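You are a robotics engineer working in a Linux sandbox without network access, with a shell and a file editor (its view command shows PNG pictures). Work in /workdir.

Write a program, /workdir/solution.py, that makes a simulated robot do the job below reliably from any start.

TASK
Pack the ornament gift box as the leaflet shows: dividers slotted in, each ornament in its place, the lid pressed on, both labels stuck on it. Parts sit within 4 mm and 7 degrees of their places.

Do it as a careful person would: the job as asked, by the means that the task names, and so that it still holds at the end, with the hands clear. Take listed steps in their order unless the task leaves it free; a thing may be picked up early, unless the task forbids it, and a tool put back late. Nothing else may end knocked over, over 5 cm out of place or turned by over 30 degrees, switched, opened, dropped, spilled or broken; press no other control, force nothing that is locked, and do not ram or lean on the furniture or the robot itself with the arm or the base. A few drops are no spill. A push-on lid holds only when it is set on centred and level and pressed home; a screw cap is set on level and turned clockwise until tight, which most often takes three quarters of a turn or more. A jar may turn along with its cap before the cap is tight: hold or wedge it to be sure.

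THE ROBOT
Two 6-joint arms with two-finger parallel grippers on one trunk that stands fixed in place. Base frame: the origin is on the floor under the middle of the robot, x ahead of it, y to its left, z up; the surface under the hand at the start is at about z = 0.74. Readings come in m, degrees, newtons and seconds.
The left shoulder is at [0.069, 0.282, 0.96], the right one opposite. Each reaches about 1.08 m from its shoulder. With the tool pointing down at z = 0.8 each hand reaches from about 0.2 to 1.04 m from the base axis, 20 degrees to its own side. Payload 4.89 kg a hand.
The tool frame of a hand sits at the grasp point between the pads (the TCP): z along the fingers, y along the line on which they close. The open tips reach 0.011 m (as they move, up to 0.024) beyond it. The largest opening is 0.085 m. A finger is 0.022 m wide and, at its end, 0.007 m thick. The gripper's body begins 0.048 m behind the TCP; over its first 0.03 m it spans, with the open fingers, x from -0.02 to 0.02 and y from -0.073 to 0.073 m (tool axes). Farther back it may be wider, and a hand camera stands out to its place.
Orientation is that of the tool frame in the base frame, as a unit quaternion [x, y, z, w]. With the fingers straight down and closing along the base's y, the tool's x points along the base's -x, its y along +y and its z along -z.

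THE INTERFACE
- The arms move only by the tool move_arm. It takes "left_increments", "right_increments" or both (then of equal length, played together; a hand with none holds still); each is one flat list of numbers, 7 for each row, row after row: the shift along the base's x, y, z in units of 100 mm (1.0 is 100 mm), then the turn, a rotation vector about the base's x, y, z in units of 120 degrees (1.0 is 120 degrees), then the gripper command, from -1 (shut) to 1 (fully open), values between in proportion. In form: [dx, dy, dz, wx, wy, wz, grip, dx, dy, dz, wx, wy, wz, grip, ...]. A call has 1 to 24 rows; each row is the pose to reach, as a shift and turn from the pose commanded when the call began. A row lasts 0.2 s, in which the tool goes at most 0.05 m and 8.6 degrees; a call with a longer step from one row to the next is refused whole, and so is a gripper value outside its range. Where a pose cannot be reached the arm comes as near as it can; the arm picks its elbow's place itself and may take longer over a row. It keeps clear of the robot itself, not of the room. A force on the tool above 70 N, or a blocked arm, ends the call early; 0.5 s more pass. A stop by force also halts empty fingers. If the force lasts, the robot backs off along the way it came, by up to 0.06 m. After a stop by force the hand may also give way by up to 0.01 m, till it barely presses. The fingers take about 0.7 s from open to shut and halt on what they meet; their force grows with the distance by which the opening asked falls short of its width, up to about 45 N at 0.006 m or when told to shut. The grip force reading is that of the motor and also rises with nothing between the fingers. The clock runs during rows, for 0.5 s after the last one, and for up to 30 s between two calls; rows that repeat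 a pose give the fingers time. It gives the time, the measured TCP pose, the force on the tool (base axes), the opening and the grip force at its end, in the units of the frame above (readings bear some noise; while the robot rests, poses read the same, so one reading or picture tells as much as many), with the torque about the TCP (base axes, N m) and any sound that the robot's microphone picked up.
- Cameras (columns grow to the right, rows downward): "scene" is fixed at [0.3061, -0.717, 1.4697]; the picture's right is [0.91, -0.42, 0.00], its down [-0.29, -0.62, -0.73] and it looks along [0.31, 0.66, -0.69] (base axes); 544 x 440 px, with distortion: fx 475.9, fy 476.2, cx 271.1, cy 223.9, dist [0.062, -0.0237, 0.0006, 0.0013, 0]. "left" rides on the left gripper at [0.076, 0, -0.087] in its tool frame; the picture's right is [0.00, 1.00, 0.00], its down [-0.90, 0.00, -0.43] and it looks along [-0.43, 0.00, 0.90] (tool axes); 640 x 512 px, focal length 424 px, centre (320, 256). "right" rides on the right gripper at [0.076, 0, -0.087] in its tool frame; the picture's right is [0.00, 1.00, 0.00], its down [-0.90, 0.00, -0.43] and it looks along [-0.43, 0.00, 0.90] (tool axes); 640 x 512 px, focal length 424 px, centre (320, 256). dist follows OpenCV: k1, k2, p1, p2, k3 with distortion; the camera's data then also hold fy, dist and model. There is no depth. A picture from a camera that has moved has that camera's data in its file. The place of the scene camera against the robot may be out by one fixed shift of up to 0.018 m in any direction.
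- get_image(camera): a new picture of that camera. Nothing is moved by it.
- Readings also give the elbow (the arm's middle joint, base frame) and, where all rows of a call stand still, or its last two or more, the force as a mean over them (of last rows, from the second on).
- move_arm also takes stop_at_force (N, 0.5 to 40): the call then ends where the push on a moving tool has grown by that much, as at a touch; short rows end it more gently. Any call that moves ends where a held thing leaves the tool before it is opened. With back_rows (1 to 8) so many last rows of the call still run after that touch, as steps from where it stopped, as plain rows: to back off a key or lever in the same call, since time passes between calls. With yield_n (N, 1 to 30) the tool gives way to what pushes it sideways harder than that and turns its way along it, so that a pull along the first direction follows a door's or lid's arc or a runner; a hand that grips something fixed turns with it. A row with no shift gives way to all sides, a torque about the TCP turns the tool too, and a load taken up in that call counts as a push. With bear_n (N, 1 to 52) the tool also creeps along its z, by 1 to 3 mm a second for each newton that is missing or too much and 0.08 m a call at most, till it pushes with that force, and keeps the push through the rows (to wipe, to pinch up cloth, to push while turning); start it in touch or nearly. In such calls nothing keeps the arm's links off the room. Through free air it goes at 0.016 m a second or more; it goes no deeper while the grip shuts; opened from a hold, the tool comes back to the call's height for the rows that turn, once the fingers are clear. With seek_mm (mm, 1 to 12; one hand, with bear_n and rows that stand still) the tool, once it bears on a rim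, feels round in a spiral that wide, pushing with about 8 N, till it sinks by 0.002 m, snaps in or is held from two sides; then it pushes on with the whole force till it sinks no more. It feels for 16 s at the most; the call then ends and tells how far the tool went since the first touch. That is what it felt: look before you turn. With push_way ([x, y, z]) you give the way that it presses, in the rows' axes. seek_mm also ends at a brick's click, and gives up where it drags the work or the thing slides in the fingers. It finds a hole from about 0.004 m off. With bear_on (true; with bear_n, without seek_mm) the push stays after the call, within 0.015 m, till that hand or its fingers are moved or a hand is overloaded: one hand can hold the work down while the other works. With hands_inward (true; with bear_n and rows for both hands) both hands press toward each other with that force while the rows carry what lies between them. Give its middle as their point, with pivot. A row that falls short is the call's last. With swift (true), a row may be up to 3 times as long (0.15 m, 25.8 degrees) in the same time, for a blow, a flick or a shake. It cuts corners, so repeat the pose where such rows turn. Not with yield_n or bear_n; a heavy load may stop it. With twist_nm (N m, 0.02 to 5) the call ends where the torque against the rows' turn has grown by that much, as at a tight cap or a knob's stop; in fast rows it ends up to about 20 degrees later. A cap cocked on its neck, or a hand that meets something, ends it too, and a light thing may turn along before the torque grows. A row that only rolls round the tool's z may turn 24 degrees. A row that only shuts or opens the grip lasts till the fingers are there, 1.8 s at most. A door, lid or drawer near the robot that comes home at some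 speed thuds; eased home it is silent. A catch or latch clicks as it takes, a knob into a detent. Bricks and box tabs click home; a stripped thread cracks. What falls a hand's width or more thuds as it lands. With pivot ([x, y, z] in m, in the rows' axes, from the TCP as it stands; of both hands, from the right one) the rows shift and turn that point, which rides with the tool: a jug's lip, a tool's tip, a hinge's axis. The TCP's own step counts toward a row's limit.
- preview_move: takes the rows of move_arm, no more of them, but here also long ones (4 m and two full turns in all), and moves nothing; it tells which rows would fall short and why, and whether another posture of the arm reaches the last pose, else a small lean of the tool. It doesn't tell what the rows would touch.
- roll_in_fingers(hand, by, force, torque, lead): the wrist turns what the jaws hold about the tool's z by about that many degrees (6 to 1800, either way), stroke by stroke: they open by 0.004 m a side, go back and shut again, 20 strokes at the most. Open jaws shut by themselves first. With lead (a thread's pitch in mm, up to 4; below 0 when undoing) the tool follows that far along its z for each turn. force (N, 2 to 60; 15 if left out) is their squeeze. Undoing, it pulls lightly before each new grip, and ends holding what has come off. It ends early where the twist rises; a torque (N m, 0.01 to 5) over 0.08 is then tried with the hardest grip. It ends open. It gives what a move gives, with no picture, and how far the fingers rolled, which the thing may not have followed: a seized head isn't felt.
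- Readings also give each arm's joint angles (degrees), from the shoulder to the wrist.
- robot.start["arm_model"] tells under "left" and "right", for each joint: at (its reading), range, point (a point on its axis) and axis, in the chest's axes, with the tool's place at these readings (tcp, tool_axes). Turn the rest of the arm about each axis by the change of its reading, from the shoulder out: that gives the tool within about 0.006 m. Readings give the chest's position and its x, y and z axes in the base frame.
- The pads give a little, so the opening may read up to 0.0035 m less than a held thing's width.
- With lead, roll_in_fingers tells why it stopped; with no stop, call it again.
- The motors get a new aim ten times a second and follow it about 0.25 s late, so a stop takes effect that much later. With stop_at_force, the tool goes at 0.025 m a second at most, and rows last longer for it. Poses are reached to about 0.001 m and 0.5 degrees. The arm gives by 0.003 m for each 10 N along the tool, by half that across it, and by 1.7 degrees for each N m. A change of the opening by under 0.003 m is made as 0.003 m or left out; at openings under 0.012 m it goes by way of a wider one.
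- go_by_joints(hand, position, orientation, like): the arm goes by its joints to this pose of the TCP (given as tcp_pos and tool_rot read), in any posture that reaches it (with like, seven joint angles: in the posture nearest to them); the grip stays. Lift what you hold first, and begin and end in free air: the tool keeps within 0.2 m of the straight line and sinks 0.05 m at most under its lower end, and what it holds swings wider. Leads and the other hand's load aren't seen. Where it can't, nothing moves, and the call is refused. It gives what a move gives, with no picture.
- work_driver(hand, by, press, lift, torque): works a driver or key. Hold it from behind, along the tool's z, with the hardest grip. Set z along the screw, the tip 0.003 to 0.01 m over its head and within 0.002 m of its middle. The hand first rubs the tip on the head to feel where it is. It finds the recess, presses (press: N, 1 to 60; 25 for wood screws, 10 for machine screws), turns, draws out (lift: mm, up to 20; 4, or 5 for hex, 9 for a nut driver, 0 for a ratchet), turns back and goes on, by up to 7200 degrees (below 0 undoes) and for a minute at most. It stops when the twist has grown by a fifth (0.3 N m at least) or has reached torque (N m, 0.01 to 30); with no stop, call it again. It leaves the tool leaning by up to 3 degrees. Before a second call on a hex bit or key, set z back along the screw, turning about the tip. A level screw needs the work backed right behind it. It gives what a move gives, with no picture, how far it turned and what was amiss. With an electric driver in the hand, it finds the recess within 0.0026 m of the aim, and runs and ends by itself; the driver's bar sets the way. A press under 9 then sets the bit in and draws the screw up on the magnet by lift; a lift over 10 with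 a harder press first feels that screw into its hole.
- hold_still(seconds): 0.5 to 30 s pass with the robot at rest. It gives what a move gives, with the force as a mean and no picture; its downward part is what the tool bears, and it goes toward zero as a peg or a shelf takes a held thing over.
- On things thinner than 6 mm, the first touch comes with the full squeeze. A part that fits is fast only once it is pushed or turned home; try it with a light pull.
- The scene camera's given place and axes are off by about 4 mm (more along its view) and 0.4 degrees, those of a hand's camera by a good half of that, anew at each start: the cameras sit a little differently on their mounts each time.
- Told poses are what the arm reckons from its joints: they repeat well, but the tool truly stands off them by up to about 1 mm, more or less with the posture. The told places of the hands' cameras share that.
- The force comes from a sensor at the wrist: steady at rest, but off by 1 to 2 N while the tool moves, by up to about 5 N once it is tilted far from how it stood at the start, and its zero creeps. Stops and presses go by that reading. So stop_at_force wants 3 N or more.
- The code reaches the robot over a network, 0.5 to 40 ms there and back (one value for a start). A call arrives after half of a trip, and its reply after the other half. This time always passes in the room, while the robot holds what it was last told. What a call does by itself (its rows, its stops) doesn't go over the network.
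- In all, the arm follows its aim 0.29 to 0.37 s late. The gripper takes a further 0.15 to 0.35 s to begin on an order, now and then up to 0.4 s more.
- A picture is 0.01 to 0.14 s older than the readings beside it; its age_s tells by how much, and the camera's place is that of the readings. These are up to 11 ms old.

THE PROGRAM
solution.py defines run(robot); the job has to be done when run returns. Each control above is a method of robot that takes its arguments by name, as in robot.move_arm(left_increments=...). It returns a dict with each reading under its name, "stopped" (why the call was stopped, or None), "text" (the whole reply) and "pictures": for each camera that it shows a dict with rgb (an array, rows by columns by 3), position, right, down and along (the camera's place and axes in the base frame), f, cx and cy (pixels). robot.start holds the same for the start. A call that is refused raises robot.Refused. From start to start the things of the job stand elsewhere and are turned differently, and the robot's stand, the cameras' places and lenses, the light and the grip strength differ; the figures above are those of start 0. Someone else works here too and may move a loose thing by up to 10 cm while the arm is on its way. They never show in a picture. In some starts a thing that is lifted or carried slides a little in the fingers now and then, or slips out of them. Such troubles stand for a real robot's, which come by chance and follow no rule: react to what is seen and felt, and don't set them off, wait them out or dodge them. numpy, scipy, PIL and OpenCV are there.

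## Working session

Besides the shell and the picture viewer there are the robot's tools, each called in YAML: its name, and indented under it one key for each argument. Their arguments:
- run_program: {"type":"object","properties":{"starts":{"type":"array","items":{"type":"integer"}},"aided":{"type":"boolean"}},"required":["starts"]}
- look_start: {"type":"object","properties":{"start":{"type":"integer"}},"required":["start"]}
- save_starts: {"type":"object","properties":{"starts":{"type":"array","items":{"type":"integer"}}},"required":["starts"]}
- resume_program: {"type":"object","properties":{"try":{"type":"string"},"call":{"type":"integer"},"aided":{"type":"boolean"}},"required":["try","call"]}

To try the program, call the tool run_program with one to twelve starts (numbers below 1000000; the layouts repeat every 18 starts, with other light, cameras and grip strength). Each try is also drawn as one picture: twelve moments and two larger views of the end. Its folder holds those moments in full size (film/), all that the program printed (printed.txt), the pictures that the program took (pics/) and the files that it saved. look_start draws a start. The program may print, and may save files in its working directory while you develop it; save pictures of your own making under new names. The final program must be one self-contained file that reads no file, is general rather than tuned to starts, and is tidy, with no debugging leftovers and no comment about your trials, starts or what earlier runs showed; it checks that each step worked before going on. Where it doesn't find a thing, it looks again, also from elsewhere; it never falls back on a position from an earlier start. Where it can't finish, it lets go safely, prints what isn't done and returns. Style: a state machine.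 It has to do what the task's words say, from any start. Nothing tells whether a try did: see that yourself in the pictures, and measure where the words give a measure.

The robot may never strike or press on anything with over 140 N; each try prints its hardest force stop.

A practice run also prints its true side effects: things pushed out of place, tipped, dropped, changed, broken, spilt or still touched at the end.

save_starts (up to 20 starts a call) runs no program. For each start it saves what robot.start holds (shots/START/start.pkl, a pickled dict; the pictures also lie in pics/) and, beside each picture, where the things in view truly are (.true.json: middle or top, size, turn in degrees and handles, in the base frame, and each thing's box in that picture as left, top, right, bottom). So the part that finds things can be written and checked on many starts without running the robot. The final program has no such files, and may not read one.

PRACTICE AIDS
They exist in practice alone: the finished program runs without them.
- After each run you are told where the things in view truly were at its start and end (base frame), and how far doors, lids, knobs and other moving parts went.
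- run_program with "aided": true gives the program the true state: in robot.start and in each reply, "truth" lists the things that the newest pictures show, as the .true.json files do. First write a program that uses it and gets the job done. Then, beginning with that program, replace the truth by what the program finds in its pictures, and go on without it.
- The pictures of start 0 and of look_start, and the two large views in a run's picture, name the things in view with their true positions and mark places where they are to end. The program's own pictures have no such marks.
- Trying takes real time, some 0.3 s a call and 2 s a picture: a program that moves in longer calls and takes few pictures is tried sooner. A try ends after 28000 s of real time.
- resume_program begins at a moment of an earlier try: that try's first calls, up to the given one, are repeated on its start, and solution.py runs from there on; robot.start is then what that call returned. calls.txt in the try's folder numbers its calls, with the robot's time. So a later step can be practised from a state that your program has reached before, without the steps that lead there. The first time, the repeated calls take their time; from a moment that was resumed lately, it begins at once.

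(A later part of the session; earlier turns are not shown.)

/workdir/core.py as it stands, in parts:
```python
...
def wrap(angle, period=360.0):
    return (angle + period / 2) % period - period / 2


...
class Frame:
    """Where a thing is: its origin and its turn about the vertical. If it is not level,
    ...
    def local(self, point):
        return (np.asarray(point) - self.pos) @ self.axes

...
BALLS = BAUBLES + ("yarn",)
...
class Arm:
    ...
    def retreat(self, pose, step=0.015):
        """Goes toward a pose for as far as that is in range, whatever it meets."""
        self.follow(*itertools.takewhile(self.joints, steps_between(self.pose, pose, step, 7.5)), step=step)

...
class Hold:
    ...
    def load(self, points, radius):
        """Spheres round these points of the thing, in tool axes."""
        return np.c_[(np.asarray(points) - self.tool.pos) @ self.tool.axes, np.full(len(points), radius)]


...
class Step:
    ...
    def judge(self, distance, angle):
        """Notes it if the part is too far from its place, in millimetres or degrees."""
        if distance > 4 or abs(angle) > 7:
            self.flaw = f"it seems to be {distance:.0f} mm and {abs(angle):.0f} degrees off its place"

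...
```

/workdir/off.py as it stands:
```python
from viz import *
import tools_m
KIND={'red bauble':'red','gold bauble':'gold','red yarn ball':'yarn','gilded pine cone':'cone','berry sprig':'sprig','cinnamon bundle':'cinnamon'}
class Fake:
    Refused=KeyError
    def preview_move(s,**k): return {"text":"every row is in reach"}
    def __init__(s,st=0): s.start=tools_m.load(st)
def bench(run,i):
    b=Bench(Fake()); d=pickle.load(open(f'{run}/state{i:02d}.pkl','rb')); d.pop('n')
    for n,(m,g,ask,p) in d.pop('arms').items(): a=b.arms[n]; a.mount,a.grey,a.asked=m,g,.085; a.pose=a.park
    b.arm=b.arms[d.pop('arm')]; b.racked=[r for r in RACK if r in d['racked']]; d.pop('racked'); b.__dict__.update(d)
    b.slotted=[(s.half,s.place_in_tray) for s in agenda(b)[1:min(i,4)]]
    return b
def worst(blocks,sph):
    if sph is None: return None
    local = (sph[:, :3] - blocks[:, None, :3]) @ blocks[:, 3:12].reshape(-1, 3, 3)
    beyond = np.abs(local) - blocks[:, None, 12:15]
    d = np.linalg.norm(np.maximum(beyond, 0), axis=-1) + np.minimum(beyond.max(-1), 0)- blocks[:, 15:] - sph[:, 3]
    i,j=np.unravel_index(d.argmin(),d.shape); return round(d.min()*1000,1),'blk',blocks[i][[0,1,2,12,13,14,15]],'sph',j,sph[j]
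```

View /workdir/runs/092_start64/film.png

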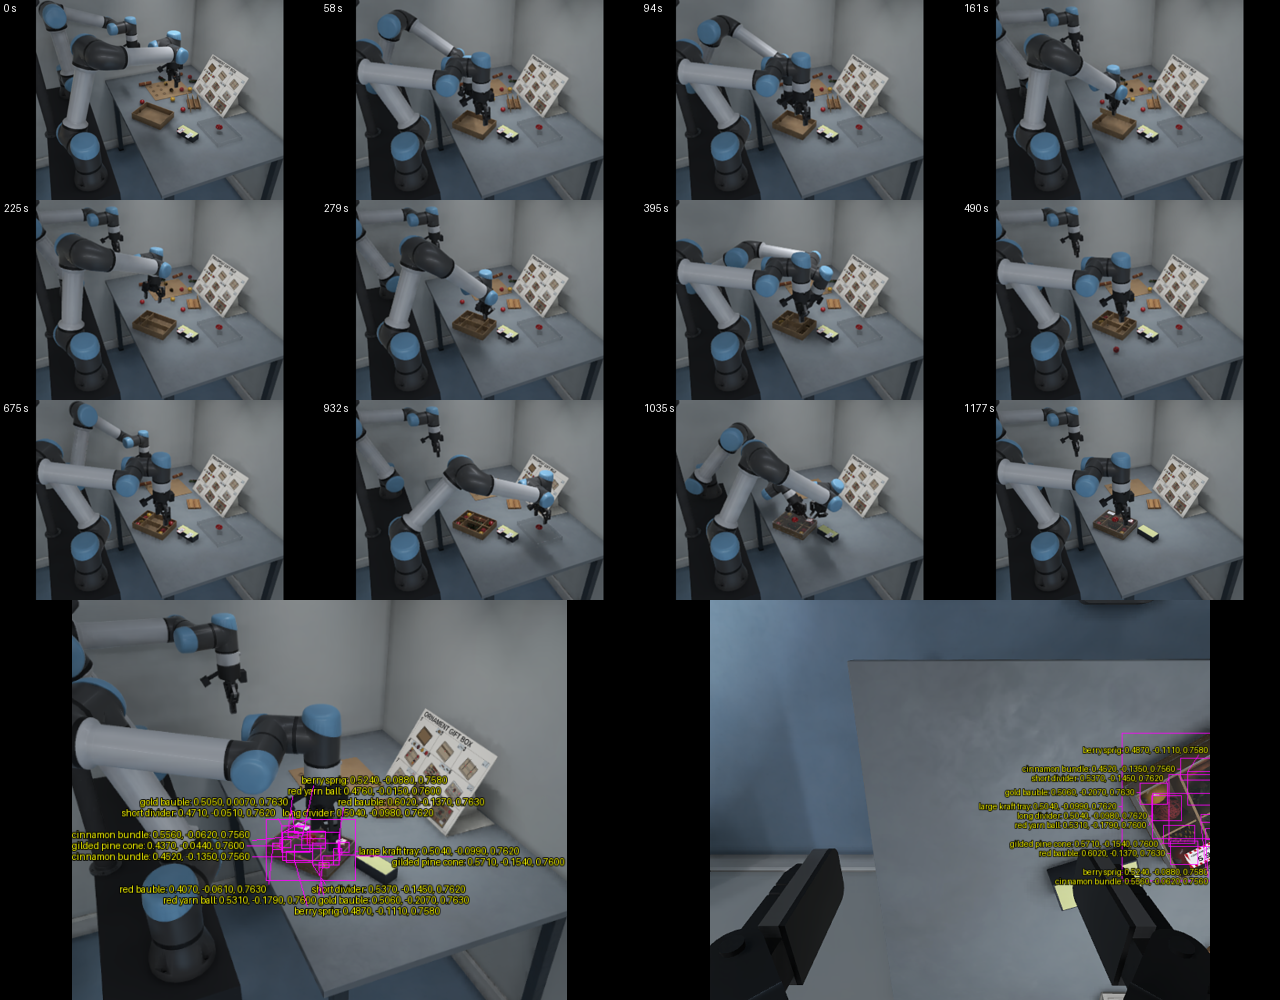

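```bash
cd /workdir
cat > judge.py <<'EOF'
import sys,glob,pickle
from core import *
np.set_printoptions(precision=1,suppress=True,linewidth=200)
KIND={'red bauble':'red','gold bauble':'gold','red yarn ball':'yarn','gilded pine cone':'cone','berry sprig':'sprig','cinnamon bundle':'cinnamon'}
GOAL={'red':(84+1.9,61.3),'gold':(84+1.9,-61.3),'yarn':(84,-24.8),'cone':(83.7,24.8),'cinnamon':(0,60.4),'sprig':(0,21.7)}
def errors(truth,yaw=None):
    t=[x for x in truth if 'kraft tray' in x['name']][0]
    T=Frame(np.array(t['centre'],float),t['yaw'] if yaw is None else t['yaw']+wrap(yaw-t['yaw'],180)); out=[]
    for x in truth:
        k=KIND.get(x['name'])
        if not k: continue
        p=T.local(x['centre'])[:2]*1000; g=np.array(GOAL[k]); s=1 if p@g>0 else -1; e=(s*p-g)*[1,np.sign(g[1])]
        a=0 if k in BALLS else wrap(x['yaw']-(90 if k!='cinnamon' else 0)-T.yaw-(0 if s>0 else 180),180 if k=='cinnamon' else 360)
        out.append((k,*e,a,x.get('tilt')))
    return out
if __name__=='__main__':
    A={}
    for r in sys.argv[1:]:
        for d in sorted(glob.glob('runs/%03d_*'%int(r)),key=lambda d:int(d.split('start')[1])):
            vs=[pickle.load(open(f,'rb')) for f in sorted(glob.glob(d+'/v*.pkl'))[-3:]]
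            if 'label' not in vs[-1]['tag'][0]: print(d,'unfinished'); continue
            E=errors(vs[-1]['truth'],vs[-1]['tray'][1]); bad=[]
            for k,x,y,a,t in E:
                A.setdefault(k,[]).append((x,y,a,t))
                if np.hypot(x,y)>3.2 or abs(a)>5 or abs(t-{'red':50,'gold':50,'cone':90,'yarn':t}.get(k,0))>5: bad.append('%s(%.1f,%.1f a%.0f t%d)'%(k,x,y,a,t))
            print(d[5:],len(E),*bad)
    for k,v in A.items():
        v=np.array(v); print(k,len(v),'mean',v.mean(0),'sd',v.std(0),'max',np.hypot(v[:,0],v[:,1]).max().round(1))
EOF
python3 judge.py 86 92; grep -A8 "^#7 " runs/092_start64/log.txt | cut -c1-150;  grep -A8 "^#9 " runs/092_start68/log.txt | cut -c1-150; grep -A4 "^#10 " runs/092_start61/log.txt | cut -c1-150
```

```text
086_start37 12 red(-0.7,-3.7 a0 t52) cone(1.4,-3.2 a-1 t90)
086_start42 12 red(1.5,-3.5 a0 t53) red(-0.5,-3.8 a0 t56) gold(2.8,-0.6 a0 t63) cinnamon(0.0,3.6 a-0 t0)
086_start43 12 red(0.4,-5.2 a0 t57) gold(2.9,-1.4 a0 t62)
086_start44 12
086_start45 12 red(0.9,-5.4 a0 t57) gold(3.3,-1.0 a0 t63)
runs/086_start46 unfinished
086_start47 12 red(-0.3,-2.4 a0 t58) gold(0.2,0.1 a0 t59) gold(3.1,-1.1 a0 t63) cinnamon(-0.1,4.8 a1 t0) cinnamon(2.0,3.0 a-0 t0)
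086_start48 12 gold(1.5,-1.1 a0 t57) gold(4.4,-1.5 a0 t65)
086_start49 12 red(0.7,-0.5 a0 t58) red(-1.7,-3.1 a0 t52) gold(2.6,-1.5 a0 t70) gold(0.7,-1.1 a0 t56) cinnamon(-2.1,2.7 a-0 t0)
086_start50 12 red(1.3,0.4 a0 t56) red(-2.3,-3.6 a0 t54) gold(2.1,-1.0 a0 t64) cone(-0.8,3.5 a-1 t90) cinnamon(-0.7,4.4 a-0 t0)
092_start53 12 red(2.9,-2.8 a0 t57) gold(3.4,-2.6 a0 t57) cinnamon(-0.2,4.4 a1 t0)
092_start54 12 red(2.4,-4.1 a0 t56) gold(2.4,-1.2 a0 t60) cinnamon(0.5,4.8 a-0 t0)
092_start58 12 red(3.0,-5.2 a0 t59) red(2.3,-4.5 a0 t60) gold(1.6,-1.9 a0 t58) cinnamon(0.8,3.4 a-1 t0) cinnamon(0.2,4.1 a0 t0)
092_start59 12 red(2.7,-0.3 a0 t57)
092_start61 12 red(0.9,-2.9 a0 t62) gold(2.3,-0.7 a0 t59) gold(1.4,0.3 a0 t60)
092_start62 12 red(3.3,-2.6 a0 t58) gold(2.3,-0.7 a0 t59) gold(2.3,-0.7 a0 t57) cinnamon(1.5,4.7 a0 t0)
092_start64 12 red(1.5,-2.9 a0 t53) red(0.9,-3.7 a0 t54) gold(3.7,-0.9 a0 t60) cinnamon(-0.4,3.4 a-0 t0)
092_start65 12 gold(-0.2,-1.6 a0 t56) gold(1.9,-0.7 a0 t56)
092_start67 12 red(2.9,-3.5 a0 t54) red(-0.0,-4.2 a0 t56) gold(3.3,0.2 a0 t58)
092_start68 12 red(2.4,-0.7 a0 t59) red(2.4,-0.7 a0 t63) gold(3.0,0.3 a0 t66) gold(3.4,-0.7 a0 t61)
092_start69 12 red(2.4,-3.4 a0 t59) gold(3.9,-0.3 a0 t55) gold(2.1,-4.0 a0 t53)
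092_start70 12 red(0.3,-2.7 a0 t56) gold(-0.5,-1.8 a0 t57) gold(3.7,-0.3 a0 t63) cinnamon(-0.3,4.1 a-1 t0) cinnamon(-1.3,4.0 a0 t0)
red 42 mean [ 0.6 -2.3  0.  54.8] sd [1.4 1.6 0.  3.2] max 6.0
gold 42 mean [ 1.7 -0.8  0.  57.7] sd [1.5 0.9 0.  4.3] max 4.7
yarn 42 mean [ 0.1 -0.1  0.  38.1] sd [ 1.2  1.   0.  45.2] max 3.2
cone 42 mean [ 0.  -0.3 -0.  90. ] sd [1.1 1.4 1.2 0. ] max 3.6
sprig 42 mean [0.2 0.3 0.  0. ] sd [1.2 0.8 0.4 0. ] max 2.7
cinnamon 42 mean [-0.1  2.1 -0.   0. ] sd [1.  1.5 0.5 0. ] max 4.9
#7 the second yarn ball  @215 t=444
   find>pick @217 cpu 0
   pick>set_aside @227 cpu 1 left lean 12 yaw 0 open 49 w 25.6 ASIDE
   set_aside>find @232 cpu 0
   find>pick @236 cpu 0
   pick>place @244 cpu 0 right lean 0 yaw 15 open 49 w 25.3 
   place>check @250 cpu 0 trayerr [ 0.6 -1.5 -0.3]
   check>correct @252 cpu 0 err [1.8 7.7 0. ] trayerr [ 0.3 -0.6 -0.2] TRUE [2.1 8.1 0. ] tilt 16
   correct>check @256 cpu 0
#9 the second gold bauble  @262 t=523
   find>pick @264 cpu 0
   pick>place @273 cpu 0 left lean 50 yaw 76 open 51 w 34.8 
   place>check @279 cpu 0 trayerr [-0.9 -0.1  0.2]
   check>correct @281 cpu 0 err [ 2.5 -1.8  0. ] trayerr [-0.9 -0.2  0.2] TRUE [-0.1 -1.7  0. ] tilt 51
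   correct>check @288 cpu 0
   check>done @291 cpu 1 err [0.  0.1 0. ] trayerr [-0.9  0.   0.2] TRUE [-2.6  0.2  0. ] tilt 59
#10 the first red bauble  @291 t=582
   find>pick @293 cpu 0
#10 the first red bauble  @266 t=513
   find>pick @268 cpu 0
   pick>place @276 cpu 0 left lean 50 yaw -15 open 51 w 34.8 
   place>check @282 cpu 0 trayerr [-0.1  1.2 -0.5]
   check>correct @284 cpu 0 err [-2.9 -0.   0. ] trayerr [-0.5  1.  -0.4] TRUE [-0.6 -0.3  0. ] tilt 51
```

```bash
cd /workdir && cat judge.py && cat tr.py && ls runs | tail -15
```

```text
import sys,glob,pickle
from core import *
np.set_printoptions(precision=1,suppress=True,linewidth=200)
KIND={'red bauble':'red','gold bauble':'gold','red yarn ball':'yarn','gilded pine cone':'cone','berry sprig':'sprig','cinnamon bundle':'cinnamon'}
GOAL={'red':(84+1.9,61.3),'gold':(84+1.9,-61.3),'yarn':(84,-24.8),'cone':(83.7,24.8),'cinnamon':(0,60.4),'sprig':(0,21.7)}
def errors(truth,yaw=None):
    t=[x for x in truth if 'kraft tray' in x['name']][0]
    T=Frame(np.array(t['centre'],float),t['yaw'] if yaw is None else t['yaw']+wrap(yaw-t['yaw'],180)); out=[]
    for x in truth:
        k=KIND.get(x['name'])
        if not k: continue
        p=T.local(x['centre'])[:2]*1000; g=np.array(GOAL[k]); s=1 if p@g>0 else -1; e=(s*p-g)*[1,np.sign(g[1])]
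        a=0 if k in BALLS else wrap(x['yaw']-(90 if k!='cinnamon' else 0)-T.yaw-(0 if s>0 else 180),180 if k=='cinnamon' else 360)
        out.append((k,*e,a,x.get('tilt')))
    return out
if __name__=='__main__':
    A={}
    for r in sys.argv[1:]:
        for d in sorted(glob.glob('runs/%03d_*'%int(r)),key=lambda d:int(d.split('start')[1])):
            vs=[pickle.load(open(f,'rb')) for f in sorted(glob.glob(d+'/v*.pkl'))[-3:]]
            if 'label' not in vs[-1]['tag'][0]: print(d,'unfinished'); continue
            E=errors(vs[-1]['truth'],vs[-1]['tray'][1]); bad=[]
            for k,x,y,a,t in E:
                A.setdefault(k,[]).append((x,y,a,t))
                if np.hypot(x,y)>3.2 or abs(a)>5 or abs(t-{'red':50,'gold':50,'cone':90,'yarn':t}.get(k,0))>5: bad.append('%s(%.1f,%.1f a%.0f t%d)'%(k,x,y,a,t))
            print(d[5:],len(E),*bad)
    for k,v in A.items():
        v=np.array(v); print(k,len(v),'mean',v.mean(0),'sd',v.std(0),'max',np.hypot(v[:,0],v[:,1]).max().round(1))
# tr.py run:start kind [a b] : truth of a kind in the tray frame over the views
from off import *
import sys,os
np.set_printoptions(precision=1)
r,s=sys.argv[1].split(':'); R='runs/%03d_start%s'%(int(r),s); a,b=(map(int,sys.argv[3:5]) if len(sys.argv)>3 else (0,9999)); last=None
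for f in sorted(os.listdir(R)):
    if not f.startswith('v0') and not f.startswith('v1') or not a<=int(f[1:5])<=b: continue
    d=pickle.load(open(R+'/'+f,'rb')); t=[x for x in d['truth'] or [] if 'kraft tray' in x['name']]
    if not t or not d['tray']: continue
    T=Frame(at_height(t[0]['centre'],FLOOR),d['tray'][1]+wrap(t[0]['yaw']-d['tray'][1],180))
    o=' '.join('%s y%.0f t%s'%(T.local(x['centre'])*1000,wrap(x['yaw']-T.yaw),x['tilt']) for x in d['truth'] if sys.argv[2] in x['name'])
    if o!=last: print(f[1:5],d['tag'][1],o)
    last=o
089_start20
090_start19
091_start20
092_start53
092_start54
092_start58
092_start59
092_start61
092_start62
092_start64
092_start65
092_start67
092_start68
092_start69
092_start70
```

```bash
cd /workdir && cat src/55_ornament.py
```

```text
@dataclass
class Push:
    """A push across a cell, in millimetres: with the back of the shut fingers, or with one pad of the open hand."""
    start: float            # y of the pushing face, as far back as the walls allow
    end: float
    height: float = 3.0     # of the finger tip over the tray's floor
    opening: float = 0.0
    lean: float = 0.0


@dataclass
class Way:
    """How one kind of ornament is handled, in millimetres. The cells leave no room for the fingers
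    round its place, so it is set down beside it and pushed, or let go from a little higher."""
    width: float            # between the pads
    squeeze: float          # the opening asked for
    release: float
    depth: float            # of the finger tips beyond its middle
    along: tuple            # places along it where it can be gripped
    down_y: float           # where it is set down
    drop: float = 0.0
    push: Push = None


WAYS = {
    "cone": Way(29.6, 26.6, 32, 5, (-4,), 32, push=Push(51.5, 39.3)),
    "yarn": Way(31, 23, 37, 4, (0,), 33.5, push=Push(51.5, 40.8)),
    "gold": Way(35, 32, 37, 4.5, (0,), 60.3, drop=28),
    "red": Way(35, 32, 37, 4.5, (0,), 60.3, drop=28),
    "cinnamon": Way(28, 24, 31, 5, (0, 15, -15, 28, -28), 49.5, push=Push(30.5, 48.2)),
    "sprig": Way(25, 22, 31.5, 4.5, (0, -12, 12), 29.6, drop=11, push=Push(45, 34.7, 21, 65, 12)),
}
CAP_TILT = 50.0


class Ornament(Step):
    """Puts one ornament of a kind in its place: x, y (mm) and yaw in the tray."""
    vital = False

    def __init__(self, bench, name, kind, x, y, yaw):
        super().__init__(bench, name)
        self.kind, self.shape, self.way = kind, SHAPES[kind], WAYS[kind]
        self.place_in_tray = (x * MM, y * MM, self.shape.rest, yaw)
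        self.thing = self.view = None
        self.cap = self.berries = None      # the directions of a bauble's cap, and of berries that are not on top
        self.lying = None       # where it is thought to lie in its cell
        self.pushed_to = None

    # ---- finding it

    def measure(self, views, frame, any_way=False, **plays):
        """Its frame near a rough one; None if nothing fits there."""
        turns = {"cone": np.arange(0, 360, 45), "sprig": (0, 180)}.get(self.kind, (0,)) if any_way else (0,)
        share, frame = max((fit_ornament(views, self.kind, frame.moved((0, 0, t)), **plays) for t in turns),
                           key=lambda fit: fit[0])
        if self.kind == "sprig":
            berries, by_berries = match_berries(views, frame)
            frame = by_berries if berries > 0.6 else frame
        return frame if share > 0.5 else None

    def find(self):
        bench = self.bench
        likely = [t for t in bench.things if t.kind == self.kind
                  or (SHAPES[t.kind].colour == self.shape.colour and t.blur > 0.3)]
        if not likely:
            return State.SEARCH
        wanted = min(likely, key=lambda t: (t.kind != self.kind) + length(t.frame.pos - bench.tray.pos))
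        bench.things.remove(wanted)
        self.view = bench.look_at(wanted.frame.pos)
        bench.note(self.view)
        near = [t for t in bench.things if t.kind == self.kind and length(t.frame.pos - wanted.frame.pos) < 0.04]
        if not near:
            return State.FIND
        self.thing = min(near, key=lambda t: t.blur + length(t.frame.pos - wanted.frame.pos))
        start = self.view.on_level(self.view.project(self.thing.frame.pos), TABLE + 0.002 + self.shape.rest)
        frame = self.measure([self.view], Frame(start, self.thing.frame.yaw), True, z_play=0.3)
        if frame is None:
            bench.things.remove(self.thing)
            return State.FIND
        self.thing.frame = frame
        self.berries = berry_side(self.view, frame) if self.kind == "sprig" else None
        if self.berries is not None:
            return State.TURN_UP
        if self.move and self.is_near_place(frame):
            self.lying, self.pushed_to = frame, None
            return State.CHECK
        self.cap = self.look_for_cap() if self.kind in BAUBLES else None
        return State.PICK

    def is_near_place(self, frame):
        """Whether it has fallen into its cell in such a way that it can be brought to its place there."""
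        along, across, turned = self.error(frame)
        set_down = self.way.down_y - abs(self.place_in_tray[1]) / MM
        return abs(along) < 8 and abs(across - set_down / 2) < abs(set_down) / 2 + 5 and abs(turned) < 15

    def look_for_cap(self):
        """The direction of a bauble's cap: seen from above or else from the sides. None if it does not show."""
        bench, arm, views, centre = self.bench, self.bench.arm, [self.view], self.thing.frame.pos

        def look_from(yaws, slant):
            pose = next(bench.viewpoints(arm, centre, 0.17, slant, yaws), None)
            if pose and self.can_go(arm, pose):
                bench.travel(arm, pose, rest=2)
                views.append(arm.look())
                return (self.measure(views, self.thing.frame, z_play=3) or self.thing.frame).pos
            return centre

        cap, low = find_cap(self.view, self.kind, centre), (0.0, None)
        for yaw in arm.outward(centre) + np.array([0, 80, 155, -155, -80]):
            if cap is None and low[0] < 0.2:
                centre = look_from(yaw + span(15, 15), 63)
                cap, low = find_cap(views[-1], self.kind, centre), find_low_cap(views, centre)
        if cap is None:
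            return low[1] if low[0] > 0.06 else None
        if squareness(views[-1], centre, cap) < 0.77:
            centre = look_from(bearing(-cap) + span(30, 15), min(np.degrees(np.arccos(cap[2])), 63))
            caps = [(view, find_cap(view, self.kind, centre)) for view in views]
            seen = [(squareness(view, centre, way), k) for k, (view, way) in enumerate(caps) if way is not None]
            cap = caps[max(seen)[1]][1] if seen else cap
        return cap

    # ---- choosing a grip

    def holding(self, twist, lean=(0.0, 0.0, 0.0), along=0.0, depth=None):
        depth = self.way.depth if depth is None else depth
        return Hold(tips_at((along * MM, 0.0, 0.0), twist, lean, self.way.width * MM).backed(-depth * MM))

    def upright_grips(self, arm, frame, cap):
        """Picks after which the hand can put it straight down in the tray, each with its hold."""
        if cap is not None:
            first = np.cross(cap, (1.0, 0.01, 0.0) if cap[2] > 0.99 else UP)
            for angle, twist in itertools.product(range(0, 360, 15), (0, 180)):
                across = turn(cap * angle) @ first / length(first)
                hold = self.holding(twist)
                axes = np.column_stack([np.cross(across, cap), across, cap]) @ turn([0.0, -CAP_TILT, 0.0])
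                pick = pose_from(frame.pos + axes @ hold.tool.pos, axes @ hold.tool.axes, 0.0)
                if length(pick.lean) < 58 and abs(across[2]) < 0.3:
                    yield arm.unwound(pick), hold
        else:
            for along, twist in itertools.product(self.way.along, (0, 180)):
                hold = self.holding(twist, along=along)
                for yaw in range(0, 360, 15) if self.kind in BALLS else (0,):
                    yield hold.pose(arm, frame.moved((0, 0, yaw))), hold

    def openings(self):
        return 2 * self.shape.half[1] + np.array([0.016, 0.008])

    def set_down(self, turned=0.0):
        x, y, z, yaw = self.place_in_tray
        return self.bench.in_tray((x, np.sign(y) * self.way.down_y * MM, z + self.way.drop * MM, yaw + turned))

    def plan_direct(self, frame, cap):
        bench = self.bench
        clutter = bench.clutter(self.thing, max(TABLE, frame.pos[2] - self.shape.rest))
        for arm in bench.nearer_first(frame.pos):
            room, moves, ends = bench.room(arm), [], {}
            blocks = np.vstack([room, clutter])
            for (pick, hold), turned in itertools.product(self.upright_grips(arm, frame, cap),
                                                          (0, 180) if self.kind == "cinnamon" else (0,)):
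                put = hold.pose(arm, self.set_down(turned))
                key = tuple(np.r_[put.pos, put.yaw].round(4))
                if key not in ends:
                    around = [put.shifted(y * heading(put.yaw + 90)) for y in (-0.035, 0.035)]
                    ends[key] = bench.is_free(arm, around + [put.at_height(CRUISE)], 0.03, room)
                for opening in self.openings() if ends[key] else ():
                    gap = self.grasp_gap(arm, pick, opening, self.way.width * MM, blocks)
                    if gap >= 0:
                        turns = abs(pick.yaw - arm.outward(pick.pos)) + abs(put.yaw - arm.outward(put.pos))
                        cost = 0.00002 * turns + 0.3 * abs(hold.tool.pos[0]) - opening - min(gap, 0.006)
                        moves.append((cost, len(moves), Move(arm, pick, opening, hold, turn=turned), put))
                        break
            for _, _, move, put in sorted(moves)[:6]:
                if self.can_go(arm, move.pick.backed(0.05), put.at_height(CRUISE)):
                    return move
        return None

    def any_grips(self):
        """All grips with which it can be moved, the plainest first: the hold as the fingers come down and as they
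        have closed, the opening that this takes in addition, and how far a finger may give way on the table."""
        leans = [np.zeros(3)] + [size * heading(way) for size in (12, 22, 32, 40, 48) for way in range(0, 360, 30)]
        twists = range(0, 360, 30) if self.kind in BALLS else (0, 180)
        for skew, depth, give in ((0, 4, 0), (0, 0, 0), (25, 3, 0), (-25, 3, 0), (45, 2, 0), (-45, 2, 0), (0, -1, 5.5)):
            for lean, along, twist in itertools.product(leans, self.way.along, twists):
                if not (skew and self.kind in BALLS):
                    yield (self.holding(twist + skew, lean, along, depth),
                           self.holding(twist, lean @ spin(skew), along, depth),
                           0.036 * np.tan(np.radians(abs(skew))), give * MM)

    def plan_aside(self):
        """A move to a free place on the table; if it can be, one from where it can be taken straight to the tray."""
        bench, frame, width = self.bench, self.thing.frame, self.way.width * MM
        clutter = bench.clutter(self.thing, max(TABLE, frame.pos[2] - self.shape.rest))
        spots = bench.free_spots()
        spots = spots[:3] + spots[3::max(1, len(spots) // 8)]
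        arms = [(arm, np.vstack([bench.room(arm), clutter]), np.vstack([bench.room(arm), bench.clutter(self.thing)]))
                for arm in bench.nearer_first(frame.pos)]
        halfway = None
        for (taking, hold, wider, give), (arm, here, there) in itertools.product(self.any_grips(), arms):
            pick = taking.pose(arm, frame)
            holds = [self.holding(0, (pitch, 0.0, 0.0)) for pitch in (0, 18, -45)] if self.kind in BALLS else [hold]
            if self.cap is not None:
                least = 0.35 if halfway else min(0.35, self.cap[2] - 0.03)
                holds = [held for held in holds if held.tool.axes[2] @ pick.axes.T @ self.cap > least]
            fitting = (opening for opening in self.openings() + wider
                       if self.grasp_gap(arm, pick.backed(give), opening, width, here) >= 0)
            opening = holds and arm.joints(pick) and next(fitting, None)
            if not opening or not self.can_go(arm, pick.backed(0.05)):
                continue
            for held, spot, yaw in itertools.product(holds, spots, span(135, 45)):
                aside = Frame(spot + self.shape.rest * UP, arm.outward(spot) + yaw - held.tool.yaw)
                put = held.pose(arm, aside)
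                cap = None if self.cap is None else put.axes @ pick.axes.T @ self.cap
                if (self.grasp_gap(arm, put.backed(1.2 * give), self.way.release * MM + 0.004, width, there) >= 0
                        and self.can_go(arm, pick.backed(0.05), put.backed(0.05))):
                    halfway = halfway or Move(arm, pick, opening, held, aside)
                    if cap is not None and cap[2] < 0.35:
                        break
                    if self.plan_direct(aside, cap):
                        return Move(arm, pick, opening, held, aside)
        return halfway

    # ---- moving it

    def pick(self):
        planned = self.thing.frame
        move = (self.berries is None and self.plan_direct(planned, self.cap)) or self.plan_aside()
        if move is None:
            return State.MAKE_ROOM
        self.move = move
        view = self.hover()
        frame = self.measure([self.view, view], planned, z_play=3)
        again = frame and self.measure([view], frame, z_play=0.01)
        if again is None or length(again.pos - frame.pos) > 0.003 or length(flat(frame.pos - planned.pos)) > 0.005:
            self.bench.note(view)
            return State.FIND
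        frame = Frame(frame.pos, planned.yaw) if self.kind in BALLS else frame
        move.pick = Hold.of(planned, move.pick).pose(move.arm, frame)
        reach = self.shape.half[0] - self.shape.half[1]
        self.come_down()
        self.take(self.way.squeeze * MM, (0.018, 0.04), np.linspace((-reach, 0, 0), (reach, 0, 0), 5), 0.02)
        self.bench.things.remove(self.thing)
        self.lift()
        return State.SET_ASIDE if move.aside else State.PLACE

    def roll(self, frame, shift, yaws):
        """Rolls it by a level shift, under finger tips at one of these yaws. False if the arms cannot do it."""
        top = frame.pos + self.shape.rest * UP - shift / 2
        hold_tray = self.bench.is_over_tray(frame.pos) and self.kind not in BAUBLES
        return any(self.drag(top, yaw, 2 * shift, hold_tray, self.thing) for yaw in yaws)

    def make_room(self):
        frame, reach = self.thing.frame, self.shape.half[0] - self.shape.half[1]
        spine = frame.place(corners((-reach / 2, reach / 2), (0,), (0,)))
        body = frame.place(self.shape.points[::5])
        for shift in self.roomy_shifts(body, spine, self.bench.clutter(self.thing), 0.021)[:12]:
            if self.roll(frame, shift, bearing(shift) + np.array([0, 90])):
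                self.thing.frame = replace(frame, pos=frame.pos + shift)
                return State.FIND
        raise Trouble("no arm can take it")

    def turn_up(self):
        """Rolls a sprig's berries to the top; where there is no room for that, it is set aside first."""
        frame, shift = self.thing.frame, -0.019 * self.berries
        rolled_to = np.c_[frame.place(self.shape.points) + shift, np.zeros(len(self.shape.points))]
        has_room = self.bench.is_over_tray(frame.pos) or clearance(self.bench.clutter(self.thing)[1:], rolled_to) > 0
        return State.FIND if has_room and self.roll(frame, shift, [bearing(shift)]) else State.PICK

    def set_aside(self):
        bench, move, arm = self.bench, self.move, self.move.arm
        put = move.hold.pose(arm, move.aside)
        bench.travel(arm, put.raised(0.035))
        if not arm.holds:
            raise Trouble("it has slipped out of the fingers")
        arm.touch(put, 4)
        arm.grip(self.way.release * MM + 0.004)
        arm.go(put.backed(0.05), step=0.012, rest=0)
        bench.things.append(Thing(self.kind, move.aside))
        return State.FIND

    def place(self):
        move, arm = self.move, self.move.arm
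        if move.aside:
            return State.SET_ASIDE
        view = self.show_tray(move.hold.pose(arm, self.set_down(move.turn)).at_height(CRUISE - 0.02))
        expected = move.hold.frame(arm.actual)
        share, frame = fit_ornament([view], self.kind, expected, yaw_play=0.3, z_play=0.01)
        slide = expected.local(frame.pos)[0]
        if share > 0.8 and abs(slide) > 0.005 and self.kind not in BAUBLES:
            move.hold = Hold.of(Frame(expected.place((slide, 0, 0)), expected.yaw), arm.actual)
        put = move.hold.pose(arm, self.set_down(move.turn))
        arm.go(put.at_height(RIM + 0.045), rest=0)
        return self.lower(put)

    def lower(self, put):
        """Sets it down in its cell and draws the hand out."""
        arm = self.move.arm
        if arm.touch(put, 4) and arm.pose.pos[2] > put.pos[2] + (0.005 if self.way.drop else 0.012):
            raise Trouble("it met something on the way down")
        arm.grip(self.way.release * MM)
        arm.go(put.at_height(RIM + 0.04), step=0.008, rest=0)
        self.lying, self.pushed_to = self.set_down().moved((0, 0, 0, -self.way.drop)), None
        return State.CHECK

    # ---- bringing it to its exact place

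    def error(self, frame):
        """How far a frame is from its place: along the cell and outward (mm), and turned (degrees)."""
        goal = self.bench.in_tray(self.place_in_tray)
        along, across, _ = (frame.pos - goal.pos) @ spin(self.bench.tray.yaw) / MM
        turned = 0.0 if self.kind in BALLS else wrap(frame.yaw - goal.yaw, 180 if self.kind == "cinnamon" else 360)
        return along, across * np.sign(self.place_in_tray[1]), turned

    def check(self):
        bench = self.bench
        if self.lying is None:
            return State.FIND
        view = bench.look_at(self.lying.pos + 0.3 * flat(bench.tray.pos - self.lying.pos), 0.25, self.move.arm)
        before = bench.tray
        if not bench.track_tray(view):
            bench.refind_tray(bench.arm)
            self.lying = Frame(bench.tray.place(before.local(self.lying.pos)),
                               self.lying.yaw + bench.tray.yaw - before.yaw)
            return State.CHECK
        bench.note(view)
        frame = self.measure([view], self.lying, z_play=0.01)
        if (frame is None or length(frame.pos - self.lying.pos) > 0.02
                or (self.kind == "sprig" and berry_side(view, frame) is not None)):
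            self.lying = None
            return State.FIND
        self.lying = frame
        bench.things = [t for t in bench.things if SHAPES[t.kind].colour != self.shape.colour
                        or (np.abs(frame.local(t.frame.pos)) > self.shape.half)[:2].any()]
        along, across, turned = self.error(self.lying)
        if self.kind in BAUBLES and np.hypot(along, across) > 2.8 and self.visits[State.CORRECT] < 2:
            return State.CORRECT
        if self.way.push and (self.is_short() or self.is_off_line()):
            return State.CORRECT
        bench.packed.append((self.kind, self.place_in_tray))
        self.judge(np.hypot(along, across), turned)
        return State.DONE

    def is_short(self):
        push = self.way.push
        return self.error(self.lying)[1] * np.sign(push.start - push.end) > 1.8

    def is_off_line(self):
        """Whether a push would not do, and there is still room for the fingers round it."""
        along, across, turned = self.error(self.lying)
        near_set_down = abs(across + abs(self.place_in_tray[1]) / MM - self.way.down_y) < 3
        return near_set_down and (abs(along) > 2.2 or abs(turned) > 6)

    def correct(self):
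        if self.kind in BAUBLES:
            return self.roll_home()
        return self.shift() if self.is_off_line() else self.push()

    def roll_home(self):
        """Rolls a bauble toward its place, as far as is best for both its place and the tilt of its cap."""
        goal, centre = self.bench.in_tray(self.place_in_tray), self.lying.pos
        view = self.bench.look_at(centre, 0.18, slant=25, yaws=goal.yaw + 180 + span(45, 15))
        cap = find_cap(view, self.kind, centre)
        shift, wanted = flat(goal.pos - centre), goal.axes @ turn([0.0, CAP_TILT, 0.0]) @ UP
        if cap is not None and cap @ wanted > 0.9:
            shift = 0.35 * shift + 0.65 * self.shape.rest * np.cross(np.cross(cap, wanted), UP)
        self.roll(self.lying, shift, [goal.yaw + 90])
        return State.CHECK

    def shift(self):
        """Takes it again where it lies and sets it down in line with its place."""
        move, arm = self.move, self.move.arm
        along, _, turned = self.error(self.lying)
        move.hold = self.holding(round(move.hold.tool.yaw / 180) * 180, along=min(self.way.along, key=abs))
        put = move.hold.pose(arm, self.set_down(move.turn))
        pick = replace(put, yaw=put.yaw + turned).shifted(along * MM * heading(self.bench.tray.yaw))
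        self.bench.travel(arm, pick.at_height(RIM + 0.04), opening=self.way.release * MM, rest=3)
        if arm.touch(pick, 5) and arm.pose.pos[2] > pick.pos[2] + 0.004:
            raise Trouble("the fingers met something beside it")
        arm.squeeze(self.way.squeeze * MM, arm.pose)
        arm.go(pick.raised(0.003), put.raised(0.003), step=0.002)
        return self.lower(put)

    def push(self):
        """Pushes it across its cell; a further push goes as much farther as is still missing."""
        arm, push = self.move.arm, self.way.push
        x, y, _, yaw = self.place_in_tray
        direction, across = np.sign(push.end - push.start), self.error(self.lying)[1]
        end = push.end if self.pushed_to is None else self.pushed_to - across
        start = push.start + 1.5 * direction * min(self.visits[State.RECOVER], 2)
        if not push.opening:
            start = direction * max(direction * start, direction * (end + across) - 3)
        outward = np.sign(y) * heading(self.bench.tray.yaw + 90)

        def pose(face):
            at = self.bench.in_tray((x + self.way.along[0] * MM * np.cos(np.radians(yaw)),
                                     np.sign(y) * face * MM, push.height * MM, 0))
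            down = self.move.hold.tool.yaw + self.set_down(self.move.turn).yaw
            hand = arm.unwound(tips_at(at.pos, down, push.lean * direction * outward, push.opening * MM))
            sideways = hand.axes[:, 1] * np.sign(hand.axes[:, 1] @ outward) * direction
            return hand.shifted(sideways * MM * (push.opening / 2 if push.opening else -13))

        self.bench.travel(arm, pose(start).backed(0.045), opening=push.opening * MM, rest=4)
        if arm.touch(pose(start), 5) and arm.pose.pos[2] > pose(start).pos[2] + 0.004:
            raise Trouble("the fingers met something beside it")
        arm.go(pose(end), step=0.001)
        arm.go(pose(end - direction), pose(end - direction).backed(0.05), step=0.012, rest=0)
        self.lying, self.pushed_to = self.lying.moved((*(-across * outward[:2]), 0)), end
        return State.CHECK

    def recover(self):
        """What has slipped out is first looked for under the hand."""
        arm = self.bench.arm
        slipped, below = arm.load is not None and not arm.holds, at_height(arm.actual.pos, TABLE + self.shape.rest)
        state = super().recover()
        if slipped:
            self.lying = None
            with suppress(Trouble):
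                self.bench.note(self.bench.look_at(below, 0.32))
        return state
```

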